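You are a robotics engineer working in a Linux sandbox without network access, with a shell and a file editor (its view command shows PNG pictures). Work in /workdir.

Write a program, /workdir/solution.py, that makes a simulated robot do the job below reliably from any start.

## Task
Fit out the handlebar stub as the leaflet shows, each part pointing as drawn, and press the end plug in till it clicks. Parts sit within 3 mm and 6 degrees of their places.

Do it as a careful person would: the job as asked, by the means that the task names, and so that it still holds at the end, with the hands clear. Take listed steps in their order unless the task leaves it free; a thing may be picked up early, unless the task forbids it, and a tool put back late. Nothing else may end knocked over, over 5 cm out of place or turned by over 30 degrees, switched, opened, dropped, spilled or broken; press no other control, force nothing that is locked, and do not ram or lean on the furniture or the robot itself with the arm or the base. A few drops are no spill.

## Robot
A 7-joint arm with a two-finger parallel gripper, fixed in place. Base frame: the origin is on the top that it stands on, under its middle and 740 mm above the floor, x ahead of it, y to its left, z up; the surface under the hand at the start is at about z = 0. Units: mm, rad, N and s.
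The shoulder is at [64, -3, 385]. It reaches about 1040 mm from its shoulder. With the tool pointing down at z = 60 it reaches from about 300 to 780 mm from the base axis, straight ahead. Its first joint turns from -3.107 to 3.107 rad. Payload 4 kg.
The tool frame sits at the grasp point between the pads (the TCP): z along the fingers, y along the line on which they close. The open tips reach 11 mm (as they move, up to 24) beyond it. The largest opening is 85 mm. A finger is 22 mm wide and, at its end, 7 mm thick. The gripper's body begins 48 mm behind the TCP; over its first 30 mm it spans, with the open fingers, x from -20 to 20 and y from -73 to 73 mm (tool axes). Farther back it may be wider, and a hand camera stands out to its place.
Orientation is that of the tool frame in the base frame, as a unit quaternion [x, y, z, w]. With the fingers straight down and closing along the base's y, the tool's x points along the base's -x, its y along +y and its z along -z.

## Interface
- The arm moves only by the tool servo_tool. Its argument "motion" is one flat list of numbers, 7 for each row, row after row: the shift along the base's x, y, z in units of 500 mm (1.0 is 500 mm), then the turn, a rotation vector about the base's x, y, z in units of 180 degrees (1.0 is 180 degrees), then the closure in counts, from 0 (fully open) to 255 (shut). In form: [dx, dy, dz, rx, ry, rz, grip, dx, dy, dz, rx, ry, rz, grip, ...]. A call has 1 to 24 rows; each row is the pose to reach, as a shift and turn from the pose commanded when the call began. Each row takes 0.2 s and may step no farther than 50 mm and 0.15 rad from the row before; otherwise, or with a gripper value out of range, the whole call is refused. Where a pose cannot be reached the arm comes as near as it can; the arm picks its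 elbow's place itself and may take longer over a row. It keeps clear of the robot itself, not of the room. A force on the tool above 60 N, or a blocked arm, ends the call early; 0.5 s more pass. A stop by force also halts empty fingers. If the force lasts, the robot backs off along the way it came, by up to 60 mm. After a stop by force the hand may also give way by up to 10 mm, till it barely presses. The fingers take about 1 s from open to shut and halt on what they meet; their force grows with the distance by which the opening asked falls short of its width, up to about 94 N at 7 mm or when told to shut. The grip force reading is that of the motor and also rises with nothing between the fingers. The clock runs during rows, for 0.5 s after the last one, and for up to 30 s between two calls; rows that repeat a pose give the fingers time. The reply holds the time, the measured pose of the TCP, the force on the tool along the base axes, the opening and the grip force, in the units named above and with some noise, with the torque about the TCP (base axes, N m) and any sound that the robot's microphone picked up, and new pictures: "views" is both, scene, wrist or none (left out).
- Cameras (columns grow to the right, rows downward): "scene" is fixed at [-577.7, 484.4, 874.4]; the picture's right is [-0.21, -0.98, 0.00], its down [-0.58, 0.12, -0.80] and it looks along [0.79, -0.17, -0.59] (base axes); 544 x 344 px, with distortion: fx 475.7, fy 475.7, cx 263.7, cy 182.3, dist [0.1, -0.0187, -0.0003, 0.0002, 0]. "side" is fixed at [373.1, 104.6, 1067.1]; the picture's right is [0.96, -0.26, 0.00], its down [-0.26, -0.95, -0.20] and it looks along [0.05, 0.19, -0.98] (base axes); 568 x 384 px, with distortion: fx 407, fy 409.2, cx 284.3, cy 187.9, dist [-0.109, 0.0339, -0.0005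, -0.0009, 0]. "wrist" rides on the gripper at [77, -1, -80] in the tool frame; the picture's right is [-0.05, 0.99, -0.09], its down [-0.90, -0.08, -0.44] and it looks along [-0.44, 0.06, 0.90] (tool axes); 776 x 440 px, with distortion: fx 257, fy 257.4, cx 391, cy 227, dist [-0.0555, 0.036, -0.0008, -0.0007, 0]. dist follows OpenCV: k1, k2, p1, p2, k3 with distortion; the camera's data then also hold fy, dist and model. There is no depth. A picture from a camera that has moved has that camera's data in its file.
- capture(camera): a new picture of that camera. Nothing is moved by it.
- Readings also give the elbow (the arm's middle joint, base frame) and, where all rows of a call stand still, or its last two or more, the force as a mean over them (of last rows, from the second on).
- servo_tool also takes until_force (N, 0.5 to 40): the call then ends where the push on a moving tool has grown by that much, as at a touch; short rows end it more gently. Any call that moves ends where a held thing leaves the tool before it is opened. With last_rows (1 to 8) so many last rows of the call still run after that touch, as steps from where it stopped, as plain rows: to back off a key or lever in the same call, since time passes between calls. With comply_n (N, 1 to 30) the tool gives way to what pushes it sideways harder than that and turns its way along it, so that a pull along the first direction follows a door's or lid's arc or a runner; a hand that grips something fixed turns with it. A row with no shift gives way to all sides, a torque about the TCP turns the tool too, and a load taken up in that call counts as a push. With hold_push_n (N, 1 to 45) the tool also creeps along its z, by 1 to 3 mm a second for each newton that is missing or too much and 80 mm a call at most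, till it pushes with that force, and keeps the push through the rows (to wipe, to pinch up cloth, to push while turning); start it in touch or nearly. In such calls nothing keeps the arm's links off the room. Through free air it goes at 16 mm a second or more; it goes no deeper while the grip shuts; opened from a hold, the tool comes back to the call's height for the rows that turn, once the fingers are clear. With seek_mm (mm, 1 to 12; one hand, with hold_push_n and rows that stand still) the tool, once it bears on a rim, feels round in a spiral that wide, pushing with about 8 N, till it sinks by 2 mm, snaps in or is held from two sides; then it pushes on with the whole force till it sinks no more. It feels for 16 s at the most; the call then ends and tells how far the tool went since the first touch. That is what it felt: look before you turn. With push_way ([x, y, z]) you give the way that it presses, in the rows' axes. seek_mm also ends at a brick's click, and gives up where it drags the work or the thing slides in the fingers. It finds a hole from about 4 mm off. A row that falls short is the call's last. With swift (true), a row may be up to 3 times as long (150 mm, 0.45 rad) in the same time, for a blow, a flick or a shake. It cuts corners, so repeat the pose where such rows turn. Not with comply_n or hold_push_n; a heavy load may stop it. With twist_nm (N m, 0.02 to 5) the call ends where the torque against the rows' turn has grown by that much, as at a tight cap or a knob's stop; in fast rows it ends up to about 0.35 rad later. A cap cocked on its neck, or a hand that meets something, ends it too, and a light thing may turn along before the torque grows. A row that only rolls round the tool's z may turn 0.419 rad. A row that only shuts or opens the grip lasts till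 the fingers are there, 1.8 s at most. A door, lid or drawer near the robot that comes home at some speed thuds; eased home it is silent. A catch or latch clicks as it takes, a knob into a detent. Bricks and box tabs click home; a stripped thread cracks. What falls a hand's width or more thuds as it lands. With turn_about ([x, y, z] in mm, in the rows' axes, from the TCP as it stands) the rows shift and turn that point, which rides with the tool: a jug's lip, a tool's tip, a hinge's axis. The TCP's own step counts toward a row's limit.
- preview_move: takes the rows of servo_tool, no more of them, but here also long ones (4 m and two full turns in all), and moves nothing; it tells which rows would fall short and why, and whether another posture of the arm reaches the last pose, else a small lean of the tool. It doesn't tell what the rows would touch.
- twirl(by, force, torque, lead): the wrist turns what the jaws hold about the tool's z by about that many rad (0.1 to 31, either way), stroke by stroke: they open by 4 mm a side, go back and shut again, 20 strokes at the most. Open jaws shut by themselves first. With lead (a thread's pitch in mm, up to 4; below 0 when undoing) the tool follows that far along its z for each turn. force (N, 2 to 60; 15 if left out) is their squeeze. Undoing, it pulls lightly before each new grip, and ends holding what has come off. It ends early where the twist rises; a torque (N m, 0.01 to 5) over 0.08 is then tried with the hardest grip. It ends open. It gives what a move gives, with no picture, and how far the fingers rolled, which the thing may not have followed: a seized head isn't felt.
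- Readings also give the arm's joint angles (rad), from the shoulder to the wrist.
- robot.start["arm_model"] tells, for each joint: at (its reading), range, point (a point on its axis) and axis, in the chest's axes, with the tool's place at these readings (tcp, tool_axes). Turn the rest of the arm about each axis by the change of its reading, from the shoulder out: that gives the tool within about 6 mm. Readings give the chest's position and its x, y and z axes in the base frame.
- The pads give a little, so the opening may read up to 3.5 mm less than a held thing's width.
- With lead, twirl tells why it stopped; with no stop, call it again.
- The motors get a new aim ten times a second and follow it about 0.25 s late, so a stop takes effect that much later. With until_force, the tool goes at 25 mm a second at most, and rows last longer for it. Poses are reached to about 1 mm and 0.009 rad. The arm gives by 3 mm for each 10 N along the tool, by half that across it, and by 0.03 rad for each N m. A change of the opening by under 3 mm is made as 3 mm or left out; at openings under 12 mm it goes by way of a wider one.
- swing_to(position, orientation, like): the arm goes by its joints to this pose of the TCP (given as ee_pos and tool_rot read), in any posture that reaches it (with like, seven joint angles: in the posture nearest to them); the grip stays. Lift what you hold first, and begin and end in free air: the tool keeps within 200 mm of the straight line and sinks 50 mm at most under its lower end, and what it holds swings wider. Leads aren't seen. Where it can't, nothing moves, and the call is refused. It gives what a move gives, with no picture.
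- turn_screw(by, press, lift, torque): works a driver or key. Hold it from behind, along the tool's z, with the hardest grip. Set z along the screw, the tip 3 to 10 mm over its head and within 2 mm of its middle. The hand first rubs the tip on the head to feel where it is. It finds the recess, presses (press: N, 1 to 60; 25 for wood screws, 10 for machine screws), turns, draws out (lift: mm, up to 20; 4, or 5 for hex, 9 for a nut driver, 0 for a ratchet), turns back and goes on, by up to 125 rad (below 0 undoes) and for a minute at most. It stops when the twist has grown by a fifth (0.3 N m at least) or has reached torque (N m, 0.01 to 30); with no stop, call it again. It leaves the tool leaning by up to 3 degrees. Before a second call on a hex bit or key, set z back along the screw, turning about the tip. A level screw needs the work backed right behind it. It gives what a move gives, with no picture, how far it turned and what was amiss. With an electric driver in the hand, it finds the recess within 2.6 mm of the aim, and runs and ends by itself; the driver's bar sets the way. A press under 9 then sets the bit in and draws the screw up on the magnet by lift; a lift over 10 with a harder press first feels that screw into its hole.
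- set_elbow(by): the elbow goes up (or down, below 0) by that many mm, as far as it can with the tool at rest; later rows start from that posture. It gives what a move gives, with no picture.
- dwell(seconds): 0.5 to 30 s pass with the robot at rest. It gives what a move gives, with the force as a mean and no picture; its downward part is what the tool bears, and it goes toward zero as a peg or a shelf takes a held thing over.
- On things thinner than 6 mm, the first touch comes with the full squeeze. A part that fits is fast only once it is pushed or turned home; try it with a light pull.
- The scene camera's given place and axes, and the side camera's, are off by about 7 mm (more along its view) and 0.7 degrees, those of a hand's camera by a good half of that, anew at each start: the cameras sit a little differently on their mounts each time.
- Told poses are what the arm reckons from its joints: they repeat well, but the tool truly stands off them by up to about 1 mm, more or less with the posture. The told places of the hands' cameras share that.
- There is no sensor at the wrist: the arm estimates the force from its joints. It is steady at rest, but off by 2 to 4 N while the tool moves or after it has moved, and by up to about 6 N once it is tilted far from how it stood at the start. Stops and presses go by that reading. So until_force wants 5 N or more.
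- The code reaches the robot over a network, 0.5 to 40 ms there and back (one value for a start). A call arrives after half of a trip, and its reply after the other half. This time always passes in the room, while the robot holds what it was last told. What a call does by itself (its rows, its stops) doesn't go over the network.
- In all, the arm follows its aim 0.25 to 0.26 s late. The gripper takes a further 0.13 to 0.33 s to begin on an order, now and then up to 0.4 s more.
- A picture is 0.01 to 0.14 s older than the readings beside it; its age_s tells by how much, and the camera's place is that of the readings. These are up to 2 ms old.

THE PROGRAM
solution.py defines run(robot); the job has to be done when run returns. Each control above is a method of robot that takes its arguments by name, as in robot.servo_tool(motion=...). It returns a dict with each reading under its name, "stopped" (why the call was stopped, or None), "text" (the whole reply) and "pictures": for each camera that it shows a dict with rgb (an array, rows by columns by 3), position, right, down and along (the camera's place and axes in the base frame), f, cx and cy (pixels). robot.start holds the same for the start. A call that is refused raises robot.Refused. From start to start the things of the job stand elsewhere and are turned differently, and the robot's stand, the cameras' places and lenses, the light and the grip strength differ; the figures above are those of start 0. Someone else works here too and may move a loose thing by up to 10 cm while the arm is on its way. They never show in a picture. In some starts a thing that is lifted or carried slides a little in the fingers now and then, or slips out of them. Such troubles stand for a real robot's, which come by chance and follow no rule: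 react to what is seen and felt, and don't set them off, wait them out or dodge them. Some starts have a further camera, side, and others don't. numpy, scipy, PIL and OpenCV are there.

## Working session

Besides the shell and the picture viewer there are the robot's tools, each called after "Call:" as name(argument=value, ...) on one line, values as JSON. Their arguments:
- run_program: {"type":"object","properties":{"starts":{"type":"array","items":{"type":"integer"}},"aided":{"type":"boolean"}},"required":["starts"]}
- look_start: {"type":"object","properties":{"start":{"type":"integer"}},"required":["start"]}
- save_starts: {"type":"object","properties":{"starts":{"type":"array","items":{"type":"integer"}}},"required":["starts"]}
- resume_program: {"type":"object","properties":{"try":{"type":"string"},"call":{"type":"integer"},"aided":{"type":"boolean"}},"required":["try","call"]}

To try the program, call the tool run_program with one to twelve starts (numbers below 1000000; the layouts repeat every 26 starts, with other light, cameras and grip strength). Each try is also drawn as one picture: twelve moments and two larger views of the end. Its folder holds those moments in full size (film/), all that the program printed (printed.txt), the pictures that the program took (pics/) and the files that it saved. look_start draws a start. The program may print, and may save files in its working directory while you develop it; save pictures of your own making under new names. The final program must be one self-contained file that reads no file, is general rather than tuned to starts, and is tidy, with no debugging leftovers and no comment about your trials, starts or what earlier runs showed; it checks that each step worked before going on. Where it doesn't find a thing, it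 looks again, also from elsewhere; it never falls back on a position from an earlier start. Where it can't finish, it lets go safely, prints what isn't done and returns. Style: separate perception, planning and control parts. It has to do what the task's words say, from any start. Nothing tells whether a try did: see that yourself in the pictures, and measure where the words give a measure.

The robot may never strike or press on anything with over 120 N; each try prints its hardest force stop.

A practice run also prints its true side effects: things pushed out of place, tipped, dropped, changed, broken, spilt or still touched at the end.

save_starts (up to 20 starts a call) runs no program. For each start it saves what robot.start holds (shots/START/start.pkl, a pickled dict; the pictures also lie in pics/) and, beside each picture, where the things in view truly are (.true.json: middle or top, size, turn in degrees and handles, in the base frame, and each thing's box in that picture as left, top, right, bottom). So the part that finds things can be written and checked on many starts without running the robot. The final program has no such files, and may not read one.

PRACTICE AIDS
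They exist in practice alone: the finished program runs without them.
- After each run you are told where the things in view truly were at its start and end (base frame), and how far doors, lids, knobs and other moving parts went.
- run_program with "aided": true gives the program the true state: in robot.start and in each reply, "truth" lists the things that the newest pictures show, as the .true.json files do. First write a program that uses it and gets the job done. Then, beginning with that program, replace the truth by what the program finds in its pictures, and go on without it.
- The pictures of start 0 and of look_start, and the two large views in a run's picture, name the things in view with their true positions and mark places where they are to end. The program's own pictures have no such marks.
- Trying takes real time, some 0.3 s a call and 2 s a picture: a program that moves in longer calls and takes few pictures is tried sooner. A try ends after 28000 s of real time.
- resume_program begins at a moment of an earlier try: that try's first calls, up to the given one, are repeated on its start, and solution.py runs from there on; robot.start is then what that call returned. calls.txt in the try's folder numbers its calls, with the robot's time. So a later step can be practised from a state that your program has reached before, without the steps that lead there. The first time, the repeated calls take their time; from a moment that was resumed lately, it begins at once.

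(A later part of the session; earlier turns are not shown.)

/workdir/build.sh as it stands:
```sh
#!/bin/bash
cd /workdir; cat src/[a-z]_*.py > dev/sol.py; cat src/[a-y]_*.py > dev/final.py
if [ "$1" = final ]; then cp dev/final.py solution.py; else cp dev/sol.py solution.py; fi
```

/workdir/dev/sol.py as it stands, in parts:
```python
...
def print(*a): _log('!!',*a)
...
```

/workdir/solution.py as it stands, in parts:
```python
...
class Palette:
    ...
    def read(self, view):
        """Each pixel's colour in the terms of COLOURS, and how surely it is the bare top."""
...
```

```bash
cd /workdir; wc -l /tmp/a5.txt /tmp/b5.txt; grep -E "NOPLAN|LOOP|Error" /tmp/[ab]5.txt | head; pgrep -af t118.py; cmp solution.py dev/final_v4.py && echo same_v4; diff dev/final_v4.py dev/final.py
```

```text
  29 /tmp/a5.txt
  19 /tmp/b5.txt
  48 total
same_v4
1896,1899c1896,1900
<     def roomy_places(self, part):
<         """Places on the top for a part, the handiest first, and one near where it is."""
<         places, score = self.scene.relief.places, self.handiness(part)
<         peaks = (score == ndimage.maximum_filter(score, 11)) & (score > 0)
---
>     def roomy_places(self, part, anywhere):
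>         """A few places for a part, or many all over the top: the handiest first, and one near where it is."""
>         pitch, window, count = (10, 1, 30) if anywhere else (1, 11, 5)
>         places, score = self.scene.relief.places[::pitch, ::pitch], self.handiness(part)[::pitch, ::pitch]
>         peaks = (score == ndimage.maximum_filter(score, window)) & (score > 0)
1901c1902
<         found = [*places[peaks][np.argsort(-score[peaks])[:5]], places.reshape(-1, 3)[near]]
---
>         found = [*places[peaks][np.argsort(-score[peaks])[:count]], places.reshape(-1, 3)[near]]
1904c1905,1908
<     def sites(self, part, lying):
---
>     def on_bare_top(self, body):
>         return np.isinf(self.heights[self.scene.relief.index(body.skin)]).all()
> 
>     def sites(self, part, lying, anywhere):
1912c1916
<         for rank, place in enumerate(self.roomy_places(part)):
---
>         for rank, place in enumerate(self.roomy_places(part, anywhere)):
1918c1922
<                       for way, frame in zip(ways, frames)]
---
>                       for way, frame in zip(ways, frames) if self.on_bare_top(body.at(frame @ lying))]
1923c1927
<         kinematics, relief, start = self.kinematics, self.scene.relief, picking.poses[0]
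---
>         kinematics, start = self.kinematics, picking.poses[0]
1930c1934
<                     or i > 1 and np.isfinite(self.heights[relief.index(body.skin)]).any()
---
>                     or i > 1 and not self.on_bare_top(body)
1942,1944c1946,1949
<     def setting_down(self, part, picking, drawn=False):
<         """The best way to put a part on the top that comes by another, or None. A part
<         that is drawn from where it was picked needs a free track."""
---
>     def setting_down(self, part, picking, drawn=False, anywhere=False):
>         """The best way to put a part on the top that comes by another, or None. A part that
>         is drawn from where it was picked needs a free track. One that is carried may go
>         anywhere if the handiest places won't do."""
1947c1952
<         key = (part, *release.lying.R.round(1).ravel())
---
>         key = (part, anywhere, *release.lying.R.round(1).ravel())
1949c1954
<             self.known_sites[key] = self.sites(part, release.lying)
---
>             self.known_sites[key] = self.sites(part, release.lying, anywhere)
1957c1962,1964
<         return best
---
>         if drawn or anywhere or best and best.cost < self.BLOCKED:
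>             return best
>         return cheapest([best, self.setting_down(part, picking, anywhere=True)])
```

```bash
cd /workdir; sleep 400; wc -l /tmp/a5.txt /tmp/b5.txt; grep -E "NOPLAN|LOOP|Error" /tmp/[ab]5.txt | head; tail -n 4 /tmp/a5.txt | cut -c1-220; tail -n 4 /tmp/b5.txt | cut -c1-220; pgrep -af t118.py; wc -l dev/final.py; awk 'length>116' dev/final.py | head
```

```text
  52 /tmp/a5.txt
  39 /tmp/b5.txt
  91 total
LEVER 16:s18 y r505 d141 belldrag 0>0 8s
BELL 16:s18 x- r539 d102 15>0 25s
GRIP 16:s18 x r468 d98 0>0 9s
LEVER 17:s19 y r426 d91 0>0 13s
PLUG 8:s8 z- r632 d207 95>68 20>0 17s
SHIFTER 9:s9 y r552 d322 gripdrag 45>0 16s
RING 9:s9 x r548 d97  enddrag 45>0 21s
BAR_END 9:s9 y r521 d144 30>0 6s
2679 dev/final.py
```

```bash
cd /workdir; pkill -f t118.py; ./build.sh final; cp solution.py dev/final_v5.py; python -m pyflakes solution.py 2>&1 | head; python -c "import ast;ast.parse(open('solution.py').read());print('ok')"; grep -nE "debug|DEBUG|truth|open\(|imwrite|pickle" solution.py | head; wc -l solution.py
```

```text
python3.13: No module named pyflakes
ok
2679 solution.py
```

Call:
run_program(starts=[173,174,175,176])

```text
start 173: the program ran to its end; ended at 1076 s after 427 calls; force stops 1, the hardest at 60 N; side effects: none; picture: runs/105_start173/film.png
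truly, at the start (base frame, mm): gear shifter middle [781.0, 123.0, 0.0], turned -54.0 degrees; brake lever middle [501.0, 192.0, 42.0], turned -33.0 degrees; brass bell middle [544.0, 108.0, 12.0], turned -87.0 degrees; lock ring middle [468.0, 357.0, -2.0], turned 19.0 degrees; rubber grip middle [388.0, 355.0, 37.0], turned -163.0 degrees; lock ring middle [597.0, 303.0, -2.0], turned 158.0 degrees; blue bar end middle [629.0, 221.0, 4.0], turned 50.0 degrees; end plug middle [431.0, 249.0, 4.0], turned -5.0 degrees; brass thumb nut middle [229.0, 257.0, 110.0], turned -2.0 degrees; clamping flange middle [229.0, 257.0, 96.0], turned -2.0 degrees; felt wheel middle [229.0, 257.0, 82.0], turned -2.0 degrees; worn wheel middle [229.0, 257.0, 63.0], turned -2.0 degrees
truly, at the end (base frame, mm): gear shifter middle [493.0, 258.0, 20.0], turned -3.0 degrees; brake lever middle [538.0, 255.0, 75.0], turned -3.0 degrees; brass bell middle [518.0, 245.0, 60.0], turned -4.0 degrees; lock ring middle [519.0, 256.0, 57.0], turned -72.0 degrees; rubber grip middle [519.0, 256.0, 106.0], turned 108.0 degrees; lock ring middle [519.0, 256.0, 154.0], turned 140.0 degrees; blue bar end middle [561.0, 254.0, 169.0], turned -3.0 degrees; end plug middle [519.0, 256.0, 180.0], turned 68.0 degrees; brass thumb nut middle [229.0, 257.0, 110.0], turned -2.0 degrees; clamping flange middle [229.0, 257.0, 96.0], turned -2.0 degrees; felt wheel middle [229.0, 257.0, 82.0], turned -2.0 degrees; worn wheel middle [229.0, 257.0, 63.0], turned -2.0 degrees; handlebar leaflet middle [689.0, 536.0, 137.0], turned -4.0 degrees
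Step 2, brake lever: things aren't where they were.
All parts are fitted and the plug has clicked.

start 174: the program ran to its end; ended at 1576 s after 641 calls; force stops 0; side effects: none; picture: runs/105_start174/film.png
truly, at the start (base frame, mm): gear shifter middle [429.0, 142.0, -3.0], turned 25.0 degrees; brake lever middle [662.0, 149.0, 42.0], turned 164.0 degrees; brass bell middle [537.0, 269.0, 10.0], turned 21.0 degrees; lock ring middle [704.0, 386.0, -4.0], turned 11.0 degrees; rubber grip middle [342.0, 249.0, 37.0], turned 107.0 degrees; lock ring middle [338.0, 328.0, -4.0], turned -78.0 degrees; blue bar end middle [800.0, 218.0, 2.0], turned -53.0 degrees; end plug middle [296.0, 67.0, 2.0], turned 56.0 degrees
truly, at the end (base frame, mm): gear shifter middle [431.0, 247.0, 19.0], turned 2.0 degrees; brake lever middle [479.0, 249.0, 77.0], turned 2.0 degrees; brass bell middle [460.0, 235.0, 60.0], turned 6.0 degrees; lock ring middle [459.0, 248.0, 58.0], turned -151.0 degrees; rubber grip middle [459.0, 248.0, 109.0], turned 68.0 degrees; lock ring middle [459.0, 248.0, 160.0], turned -121.0 degrees; blue bar end middle [503.0, 249.0, 176.0], turned 2.0 degrees; end plug middle [459.0, 248.0, 188.0], turned 138.0 degrees; brass thumb nut middle [169.0, 229.0, 103.0], turned 2.0 degrees; clamping flange middle [169.0, 229.0, 89.0], turned 2.0 degrees; felt wheel middle [169.0, 229.0, 76.0], turned 2.0 degrees; worn wheel middle [169.0, 229.0, 57.0], turned 2.0 degrees; handlebar leaflet middle [612.0, 550.0, 115.0], turned 7.0 degrees
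Step 2, brake lever: it slid in the fingers.
Step 8, end plug: it slipped out of the fingers.
Not done: the bell doesn't seem to sit as drawn.

start 175: the program ran to its end; ended at 1014 s after 415 calls; force stops 0; side effects: none; picture: runs/105_start175/film.png
truly, at the start (base frame, mm): gear shifter middle [438.0, 400.0, 2.0], turned 114.0 degrees; brake lever middle [481.0, 175.0, 50.0], turned 28.0 degrees; brass bell middle [684.0, 324.0, 16.0], turned 137.0 degrees; lock ring middle [555.0, 349.0, 0.0], turned 23.0 degrees; rubber grip middle [593.0, 193.0, 45.0], turned 165.0 degrees; lock ring middle [521.0, 108.0, 0.0], turned -130.0 degrees; blue bar end middle [327.0, 268.0, 7.0], turned -134.0 degrees; end plug middle [660.0, 201.0, 7.0], turned -128.0 degrees; brass thumb nut middle [196.0, 236.0, 106.0], turned 3.0 degrees; clamping flange middle [196.0, 236.0, 93.0], turned 3.0 degrees; felt wheel middle [196.0, 236.0, 79.0], turned 3.0 degrees; worn wheel middle [196.0, 236.0, 61.0], turned 3.0 degrees
truly, at the end (base frame, mm): gear shifter middle [455.0, 260.0, 26.0], turned 3.0 degrees; brake lever middle [508.0, 263.0, 89.0], turned 3.0 degrees; brass bell middle [486.0, 248.0, 71.0], turned 4.0 degrees; lock ring middle [485.0, 262.0, 182.0], turned 74.0 degrees; rubber grip middle [485.0, 262.0, 125.0], turned 23.0 degrees; lock ring middle [485.0, 262.0, 69.0], turned 173.0 degrees; blue bar end middle [533.0, 265.0, 199.0], turned 4.0 degrees; end plug middle [485.0, 262.0, 211.0], turned -96.0 degrees; brass thumb nut middle [196.0, 236.0, 106.0], turned 3.0 degrees; clamping flange middle [196.0, 236.0, 93.0], turned 3.0 degrees; felt wheel middle [196.0, 236.0, 79.0], turned 3.0 degrees; worn wheel middle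 [196.0, 236.0, 61.0], turned 3.0 degrees; handlebar leaflet middle [564.0, 570.0, 121.0], turned 2.0 degrees
Step 1, gear shifter: things aren't where they were.
All parts are fitted and the plug has clicked.

start 176: the program ran to its end; ended at 1018 s after 414 calls; force stops 0; side effects: none; picture: runs/105_start176/film.png
truly, at the start (base frame, mm): gear shifter middle [707.0, -315.0, 2.0], turned 131.0 degrees; brake lever middle [510.0, -220.0, 47.0], turned 150.0 degrees; brass bell middle [523.0, -342.0, 15.0], turned 146.0 degrees; lock ring middle [403.0, -83.0, 0.0], turned -43.0 degrees; rubber grip middle [532.0, 33.0, 42.0], turned 149.0 degrees; lock ring middle [404.0, 58.0, 0.0], turned 151.0 degrees; blue bar end middle [633.0, -163.0, 7.0], turned 136.0 degrees; end plug middle [354.0, -197.0, 7.0], turned -107.0 degrees; brass thumb nut middle [264.0, 87.0, 102.0], turned -42.0 degrees; clamping flange middle [264.0, 87.0, 90.0], turned -42.0 degrees; felt wheel middle [264.0, 87.0, 77.0], turned -42.0 degrees; worn wheel middle [264.0, 87.0, 59.0], turned -42.0 degrees; arbor shaft middle [264.0, 87.0, 56.0], turned -42.0 degrees; arbor leaflet middle [387.0, 405.0, 124.0], turned -42.0 degrees; handlebar leaflet middle [779.0, 42.0, 124.0], turned -43.0 degrees
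truly, at the end (base frame, mm): gear shifter middle [466.0, -80.0, 24.0], turned -41.0 degrees; brake lever middle [502.0, -113.0, 82.0], turned -42.0 degrees; brass bell middle [478.0, -108.0, 66.0], turned -42.0 degrees; lock ring middle [487.0, -99.0, 167.0], turned 79.0 degrees; rubber grip middle [487.0, -99.0, 115.0], turned 84.0 degrees; lock ring middle [487.0, -99.0, 64.0], turned 67.0 degrees; blue bar end middle [520.0, -128.0, 183.0], turned -42.0 degrees; end plug middle [487.0, -99.0, 195.0], turned -118.0 degrees; brass thumb nut middle [264.0, 87.0, 102.0], turned -42.0 degrees; clamping flange middle [264.0, 87.0, 90.0], turned -42.0 degrees; felt wheel middle [264.0, 87.0, 77.0], turned -42.0 degrees; worn wheel middle [264.0, 87.0, 59.0], turned -42.0 degrees; arbor shaft middle [264.0, 87.0, 56.0], turned -42.0 degrees; handlebar leaflet middle [779.0, 42.0, 124.0], turned -43.0 degrees
Step 4, lock ring: things aren't where they were.
All parts are fitted and the plug has clicked.
```

Call:
run_program(starts=[177,178,179,180])

```text
start 177: the program ran to its end; ended at 1593 s after 628 calls; force stops 0; side effects: none; picture: runs/106_start177/film.png
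truly, at the start (base frame, mm): gear shifter middle [512.0, 561.0, 4.0], turned -67.0 degrees; brake lever middle [318.0, 493.0, 53.0], turned 145.0 degrees; brass bell middle [333.0, 592.0, 17.0], turned -93.0 degrees; lock ring middle [556.0, 446.0, 2.0], turned -74.0 degrees; rubber grip middle [359.0, 351.0, 48.0], turned -112.0 degrees; lock ring middle [498.0, 647.0, 2.0], turned -27.0 degrees; blue bar end middle [215.0, 434.0, 9.0], turned 117.0 degrees; end plug middle [477.0, 414.0, 9.0], turned -24.0 degrees; brass thumb nut middle [196.0, 330.0, 105.0], turned 42.0 degrees; clamping flange middle [196.0, 330.0, 93.0], turned 42.0 degrees; felt wheel middle [196.0, 330.0, 79.0], turned 42.0 degrees; worn wheel middle [196.0, 330.0, 61.0], turned 42.0 degrees; arbor shaft middle [196.0, 330.0, 59.0], turned 42.0 degrees
truly, at the end (base frame, mm): gear shifter middle [382.0, 511.0, 28.0], turned 42.0 degrees; brake lever middle [421.0, 547.0, 92.0], turned 44.0 degrees; brass bell middle [414.0, 522.0, 74.0], turned 44.0 degrees; lock ring middle [405.0, 532.0, 71.0], turned -162.0 degrees; rubber grip middle [405.0, 532.0, 127.0], turned 161.0 degrees; lock ring middle [405.0, 532.0, 184.0], turned -74.0 degrees; blue bar end middle [441.0, 564.0, 202.0], turned 42.0 degrees; end plug middle [405.0, 532.0, 214.0], turned -12.0 degrees; brass thumb nut middle [196.0, 330.0, 105.0], turned 42.0 degrees; clamping flange middle [196.0, 330.0, 93.0], turned 42.0 degrees; felt wheel middle [196.0, 330.0, 79.0], turned 42.0 degrees; worn wheel middle [196.0, 330.0, 61.0], turned 42.0 degrees; arbor shaft middle [196.0, 330.0, 59.0], turned 42.0 degrees; handlebar leaflet middle [329.0, 807.0, 120.0], turned 44.0 degrees
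Step 3, bell: it slipped out of the fingers.
Step 3, bell: things aren't where they were.
Step 3, bell: the fingers didn't get hold of it.
Step 3, bell: things aren't where they were.
Step 4, lock ring: it slid in the fingers.
Step 5, rubber grip: it slipped out of the fingers.
Step 7, bar end: it slid in the fingers.
All parts are fitted and the plug has clicked.

start 178: the program ran to its end; ended at 930 s after 383 calls; force stops 0; side effects: none; picture: runs/106_start178/film.png
truly, at the start (base frame, mm): gear shifter middle [648.0, 197.0, -3.0], turned -42.0 degrees; brake lever middle [636.0, -39.0, 40.0], turned 163.0 degrees; brass bell middle [644.0, 278.0, 9.0], turned 163.0 degrees; lock ring middle [341.0, 155.0, -5.0], turned 111.0 degrees; rubber grip middle [432.0, 309.0, 36.0], turned 26.0 degrees; lock ring middle [648.0, 123.0, -5.0], turned 33.0 degrees; blue bar end middle [440.0, 94.0, 2.0], turned 122.0 degrees; end plug middle [379.0, 269.0, 2.0], turned -163.0 degrees; brass thumb nut middle [215.0, 208.0, 101.0], turned -6.0 degrees; clamping flange middle [215.0, 208.0, 88.0], turned -6.0 degrees
truly, at the end (base frame, mm): gear shifter middle [478.0, 192.0, 18.0], turned -6.0 degrees; brake lever middle [524.0, 187.0, 75.0], turned -6.0 degrees; brass bell middle [503.0, 177.0, 59.0], turned -6.0 degrees; lock ring middle [504.0, 190.0, 157.0], turned -12.0 degrees; rubber grip middle [504.0, 190.0, 106.0], turned -47.0 degrees; lock ring middle [504.0, 190.0, 56.0], turned -105.0 degrees; blue bar end middle [547.0, 186.0, 172.0], turned -5.0 degrees; end plug middle [504.0, 190.0, 184.0], turned -109.0 degrees; brass thumb nut middle [215.0, 208.0, 101.0], turned -6.0 degrees; clamping flange middle [215.0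, 208.0, 88.0], turned -6.0 degrees; felt wheel middle [215.0, 208.0, 74.0], turned -6.0 degrees; worn wheel middle [215.0, 208.0, 56.0], turned -6.0 degrees; arbor shaft middle [215.0, 208.0, 53.0], turned -6.0 degrees; handlebar leaflet middle [729.0, 449.0, 116.0], turned 1.0 degrees
Step 7, bar end: things aren't where they were.
All parts are fitted and the plug has clicked.

start 179: the program ran to its end; ended at 954 s after 388 calls; force stops 0; side effects: none; picture: runs/106_start179/film.png
truly, at the start (base frame, mm): gear shifter middle [636.0, 398.0, 5.0], turned -4.0 degrees; brake lever middle [514.0, 174.0, 51.0], turned -85.0 degrees; brass bell middle [464.0, 462.0, 18.0], turned -55.0 degrees; lock ring middle [382.0, 395.0, 3.0], turned -177.0 degrees; rubber grip middle [298.0, 392.0, 46.0], turned 113.0 degrees; lock ring middle [314.0, 188.0, 3.0], turned 150.0 degrees; blue bar end middle [599.0, 247.0, 10.0], turned -102.0 degrees; end plug middle [488.0, 294.0, 10.0], turned 139.0 degrees
truly, at the end (base frame, mm): gear shifter middle [402.0, 282.0, 28.0], turned 2.0 degrees; brake lever middle [451.0, 284.0, 88.0], turned 2.0 degrees; brass bell middle [430.0, 270.0, 71.0], turned 1.0 degrees; lock ring middle [430.0, 283.0, 175.0], turned 160.0 degrees; rubber grip middle [430.0, 283.0, 122.0], turned 14.0 degrees; lock ring middle [430.0, 283.0, 68.0], turned 137.0 degrees; blue bar end middle [476.0, 285.0, 192.0], turned 2.0 degrees; end plug middle [430.0, 283.0, 203.0], turned 36.0 degrees; brass thumb nut middle [141.0, 263.0, 103.0], turned 2.0 degrees; clamping flange middle [141.0, 263.0, 90.0], turned 2.0 degrees; felt wheel middle [141.0, 263.0, 78.0], turned 2.0 degrees; worn wheel middle [141.0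, 263.0, 61.0], turned 2.0 degrees; arbor shaft middle [141.0, 263.0, 58.0], turned 2.0 degrees; handlebar leaflet middle [549.0, 596.0, 121.0], turned 2.0 degrees
All parts are fitted and the plug has clicked.

start 180: the program ran to its end; ended at 1147 s after 450 calls; force stops 1, the hardest at 60 N; side effects: none; picture: runs/106_start180/film.png
truly, at the start (base frame, mm): gear shifter middle [640.0, 255.0, 3.0], turned 123.0 degrees; brake lever middle [354.0, 311.0, 52.0], turned 141.0 degrees; brass bell middle [762.0, 280.0, 17.0], turned -48.0 degrees; lock ring middle [568.0, 283.0, 1.0], turned 11.0 degrees; rubber grip middle [636.0, 192.0, 47.0], turned 0.0 degrees; lock ring middle [741.0, 182.0, 1.0], turned -127.0 degrees; blue bar end middle [446.0, 329.0, 9.0], turned -107.0 degrees; end plug middle [415.0, 225.0, 8.0], turned -45.0 degrees; brass thumb nut middle [219.0, 216.0, 100.0], turned -4.0 degrees; clamping flange middle [219.0, 216.0, 88.0], turned -4.0 degrees
truly, at the end (base frame, mm): gear shifter middle [479.0, 210.0, 27.0], turned -4.0 degrees; brake lever middle [531.0, 206.0, 91.0], turned -3.0 degrees; brass bell middle [508.0, 194.0, 73.0], turned -3.0 degrees; lock ring middle [509.0, 208.0, 183.0], turned -18.0 degrees; rubber grip middle [509.0, 208.0, 127.0], turned -138.0 degrees; lock ring middle [509.0, 208.0, 70.0], turned 74.0 degrees; blue bar end middle [558.0, 204.0, 201.0], turned -4.0 degrees; end plug middle [509.0, 208.0, 213.0], turned 12.0 degrees; brass thumb nut middle [219.0, 216.0, 100.0], turned -4.0 degrees; clamping flange middle [219.0, 216.0, 88.0], turned -4.0 degrees; felt wheel middle [219.0, 215.0, 75.0], turned -4.0 degrees; worn wheel middle [219.0, 215.0, 58.0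], turned -4.0 degrees; handlebar leaflet middle [592.0, 500.0, 121.0], turned -4.0 degrees
Step 5, rubber grip: it slid in the fingers.
All parts are fitted and the plug has clicked.
```

Call:
run_program(starts=[181,182,183,184])

```text
start 181: the program ran to its end; ended at 958 s after 391 calls; force stops 0; side effects: none; picture: runs/107_start181/film.png
truly, at the start (base frame, mm): gear shifter middle [558.0, 367.0, 6.0], turned -151.0 degrees; brake lever middle [201.0, 390.0, 50.0], turned 147.0 degrees; brass bell middle [549.0, 245.0, 19.0], turned 57.0 degrees; lock ring middle [369.0, 387.0, 4.0], turned 76.0 degrees; rubber grip middle [316.0, 166.0, 46.0], turned 84.0 degrees; lock ring middle [413.0, 291.0, 4.0], turned -122.0 degrees; blue bar end middle [510.0, 128.0, 11.0], turned -3.0 degrees; end plug middle [269.0, 435.0, 11.0], turned -35.0 degrees
truly, at the end (base frame, mm): gear shifter middle [292.0, 281.0, 28.0], turned 2.0 degrees; brake lever middle [339.0, 282.0, 85.0], turned 1.0 degrees; brass bell middle [320.0, 270.0, 69.0], turned 1.0 degrees; lock ring middle [319.0, 282.0, 67.0], turned -147.0 degrees; rubber grip middle [319.0, 282.0, 118.0], turned 54.0 degrees; lock ring middle [319.0, 282.0, 169.0], turned -121.0 degrees; blue bar end middle [364.0, 283.0, 185.0], turned 2.0 degrees; end plug middle [319.0, 282.0, 196.0], turned 57.0 degrees; brass thumb nut middle [30.0, 263.0, 113.0], turned 2.0 degrees; clamping flange middle [30.0, 263.0, 100.0], turned 2.0 degrees; felt wheel middle [30.0, 263.0, 86.0], turned 2.0 degrees; worn wheel middle [30.0, 263.0, 67.0], turned 2.0 degrees; handlebar leaflet middle [456.0, 605.0, 139.0], turned 2.0 degrees
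All parts are fitted and the plug has clicked.

start 182: the program ran to its end; ended at 536 s after 278 calls; force stops 0; side effects: none; picture: runs/107_start182/film.png
truly, at the start (base frame, mm): gear shifter middle [436.0, 219.0, 7.0], turned 64.0 degrees; brake lever middle [479.0, 441.0, 50.0], turned -68.0 degrees; brass bell middle [288.0, 412.0, 19.0], turned -139.0 degrees; lock ring middle [657.0, 321.0, 5.0], turned -64.0 degrees; rubber grip middle [143.0, 333.0, 45.0], turned 31.0 degrees; lock ring middle [538.0, 163.0, 5.0], turned 38.0 degrees; blue bar end middle [617.0, 238.0, 11.0], turned 12.0 degrees; end plug middle [382.0, 394.0, 11.0], turned -112.0 degrees; brass thumb nut middle [83.0, 282.0, 110.0], turned 6.0 degrees; clamping flange middle [83.0, 282.0, 97.0], turned 6.0 degrees; felt wheel middle [83.0, 282.0, 83.0], turned 6.0 degrees; worn wheel middle [83.0, 282.0, 65.0], turned 6.0 degrees; arbor shaft middle [83.0, 282.0, 62.0], turned 6.0 degrees; handlebar leaflet middle [461.0, 635.0, 136.0], turned 5.0 degrees
truly, at the end (base frame, mm): gear shifter middle [344.0, 318.0, 28.0], turned 5.0 degrees; brake lever middle [392.0, 323.0, 84.0], turned 6.0 degrees; brass bell middle [406.0, 187.0, 19.0], turned 2.0 degrees; lock ring middle [657.0, 321.0, 5.0], turned -64.0 degrees; rubber grip middle [143.0, 333.0, 45.0], turned 31.0 degrees; lock ring middle [538.0, 163.0, 5.0], turned 38.0 degrees; blue bar end middle [617.0, 238.0, 11.0], turned 12.0 degrees; end plug middle [382.0, 394.0, 11.0], turned -112.0 degrees; brass thumb nut middle [83.0, 282.0, 110.0], turned 6.0 degrees; clamping flange middle [83.0, 282.0, 97.0], turned 6.0 degrees; felt wheel middle [83.0, 282.0, 83.0], turned 6.0 degrees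; worn wheel middle [83.0, 282.0, 65.0], turned 6.0 degrees; arbor shaft middle [83.0, 282.0, 62.0], turned 6.0 degrees
Step 3, bell: it slipped out of the fingers.
Step 3, bell: the hand didn't come clear.
Step 3, bell: the hand didn't come clear.
Step 3, bell: the hand didn't come clear.
Step 3, bell: the hand didn't come clear.
Step 3, bell: the hand didn't come clear.
Step 3, bell: the hand didn't come clear.
Step 3, bell: the hand didn't come clear.
Step 3, bell: the hand didn't come clear.
Step 3, bell: the hand didn't come clear.
Step 3, bell: the hand didn't come clear.
Step 3, bell: the hand didn't come clear.
Step 3, bell: the hand didn't come clear.
Step 3, bell: the hand didn't come clear.
Step 3, bell: the hand didn't come clear.
Step 3, bell: the hand didn't come clear.
Step 3, bell: the hand didn't come clear.
Step 3, bell: the hand didn't come clear.
Step 3, bell: the hand didn't come clear.
Step 3, bell: the hand didn't come clear.
Step 3, bell: the hand didn't come clear.
Step 3, bell: the hand didn't come clear.
Step 3, bell: the hand didn't come clear.
Step 3, bell: the hand didn't come clear.
Step 3, bell: the hand didn't come clear.
Step 3, bell: the hand didn't come clear.
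Step 3, bell: the hand didn't come clear.
Step 3, bell: the hand didn't come clear.
Step 3, bell: the hand didn't come clear.
Step 3, bell: the hand didn't come clear.
Step 3, bell: the hand didn't come clear.
Step 3, bell: the hand didn't come clear.
Step 3, bell: the hand didn't come clear.
Step 3, bell: the hand didn't come clear.
Step 3, bell: the hand didn't come clear.
Step 3, bell: the hand didn't come clear.
Step 3, bell: the hand didn't come clear.
Step 3, bell: the hand didn't come clear.
Step 3, bell: the hand didn't come clear.
Step 3, bell: the hand didn't come clear.
Step 3, bell: the hand didn't come clear.
Step 3, bell: the hand didn't come clear.
Step 3, bell: the hand didn't come clear.
Step 3, bell: the hand didn't come clear.
Step 3, bell: the hand didn't come clear.
Step 3, bell: the hand didn't come clear.
Step 3, bell: the hand didn't come clear.
Step 3, bell: the hand didn't come clear.
Step 3, bell: the hand didn't come clear.
Stopped: too many tries failed.
Letting go: the hand didn't come clear.
Letting go: the hand didn't come clear.
Letting go: the hand didn't come clear.
Letting go: the hand didn't come clear.
Letting go: the hand didn't come clear.
Not done: the bell isn't fitted; the lock ring isn't fitted; the rubber grip isn't fitted; the lock ring isn't fitted; the bar end isn't fitted; the end plug isn't fitted.

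start 183: the program ran to its end; ended at 1084 s after 428 calls; force stops 0; side effects: none; picture: runs/107_start183/film.png
truly, at the start (base frame, mm): gear shifter middle [663.0, 272.0, 1.0], turned -134.0 degrees; brake lever middle [784.0, 69.0, 48.0], turned 149.0 degrees; brass bell middle [806.0, 301.0, 14.0], turned -118.0 degrees; lock ring middle [891.0, 297.0, -1.0], turned 90.0 degrees; rubber grip middle [366.0, 122.0, 43.0], turned -175.0 degrees; lock ring middle [453.0, 122.0, -1.0], turned 29.0 degrees; blue bar end middle [636.0, 105.0, 6.0], turned 135.0 degrees; end plug middle [591.0, 349.0, 5.0], turned -20.0 degrees; arbor leaflet middle [128.0, 539.0, 118.0], turned 1.0 degrees; brass thumb nut middle [256.0, 223.0, 107.0], turned 1.0 degrees; clamping flange middle [256.0, 223.0, 93.0], turned 1.0 degrees; felt wheel middle [256.0, 223.0, 80.0], turned 1.0 degrees; worn wheel middle [256.0, 223.0, 61.0], turned 1.0 degrees; arbor shaft middle [256.0, 223.0, 58.0], turned 1.0 degrees; scrap tray middle [74.0, 364.0, 6.0], turned 4.0 degrees
truly, at the end (base frame, mm): gear shifter middle [517.0, 240.0, 24.0], turned 1.0 degrees; brake lever middle [567.0, 241.0, 85.0], turned 1.0 degrees; brass bell middle [546.0, 228.0, 68.0], turned 0.0 degrees; lock ring middle [546.0, 241.0, 174.0], turned -162.0 degrees; rubber grip middle [546.0, 241.0, 120.0], turned -148.0 degrees; lock ring middle [546.0, 241.0, 65.0], turned -148.0 degrees; blue bar end middle [593.0, 241.0, 191.0], turned 1.0 degrees; end plug middle [546.0, 241.0, 203.0], turned 12.0 degrees; brass thumb nut middle [256.0, 223.0, 107.0], turned 1.0 degrees; clamping flange middle [256.0, 223.0, 93.0], turned 1.0 degrees; felt wheel middle [256.0, 223.0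, 80.0], turned 1.0 degrees; worn wheel middle [256.0, 223.0, 61.0], turned 1.0 degrees; handlebar leaflet middle [655.0, 546.0, 118.0], turned 1.0 degrees
Step 1, gear shifter: things aren't where they were.
All parts are fitted and the plug has clicked.

start 184: the program ran to its end; ended at 1472 s after 583 calls; force stops 0; side effects: none; picture: runs/107_start184/film.png
truly, at the start (base frame, mm): gear shifter middle [580.0, 274.0, -2.0], turned -47.0 degrees; brake lever middle [352.0, 162.0, 46.0], turned 43.0 degrees; brass bell middle [717.0, 334.0, 12.0], turned -171.0 degrees; lock ring middle [670.0, 104.0, -4.0], turned 131.0 degrees; rubber grip middle [336.0, 372.0, 41.0], turned -132.0 degrees; lock ring middle [496.0, 321.0, -4.0], turned -14.0 degrees; blue bar end middle [525.0, 144.0, 3.0], turned 110.0 degrees; end plug middle [246.0, 208.0, 3.0], turned -142.0 degrees; brass thumb nut middle [111.0, 275.0, 107.0], turned 4.0 degrees; clamping flange middle [111.0, 275.0, 93.0], turned 4.0 degrees; felt wheel middle [111.0, 275.0, 79.0], turned 4.0 degrees; worn wheel middle [111.0, 275.0, 60.0], turned 4.0 degrees; arbor shaft middle [111.0, 275.0, 57.0], turned 4.0 degrees
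truly, at the end (base frame, mm): gear shifter middle [370.0, 303.0, 21.0], turned 0.0 degrees; brake lever middle [422.0, 305.0, 84.0], turned 4.0 degrees; brass bell middle [401.0, 290.0, 66.0], turned 3.0 degrees; lock ring middle [400.0, 303.0, 63.0], turned 155.0 degrees; rubber grip middle [400.0, 303.0, 119.0], turned 165.0 degrees; lock ring middle [400.0, 304.0, 174.0], turned -12.0 degrees; blue bar end middle [448.0, 307.0, 191.0], turned 4.0 degrees; end plug middle [400.0, 304.0, 204.0], turned -93.0 degrees; brass thumb nut middle [111.0, 275.0, 107.0], turned 4.0 degrees; clamping flange middle [111.0, 275.0, 93.0], turned 4.0 degrees; felt wheel middle [111.0, 275.0, 79.0], turned 4.0 degrees; worn wheel middle [111.0, 275.0, 60.0], turned 4.0 degrees; arbor shaft middle [111.0, 275.0, 57.0], turned 4.0 degrees; handlebar leaflet middle [583.0, 604.0, 134.0], turned -2.0 degrees
Step 3, bell: it slipped out of the fingers.
Step 3, bell: it slipped out of the fingers.
Step 4, lock ring: it slipped out of the fingers.
All parts are fitted and the plug has clicked.
```

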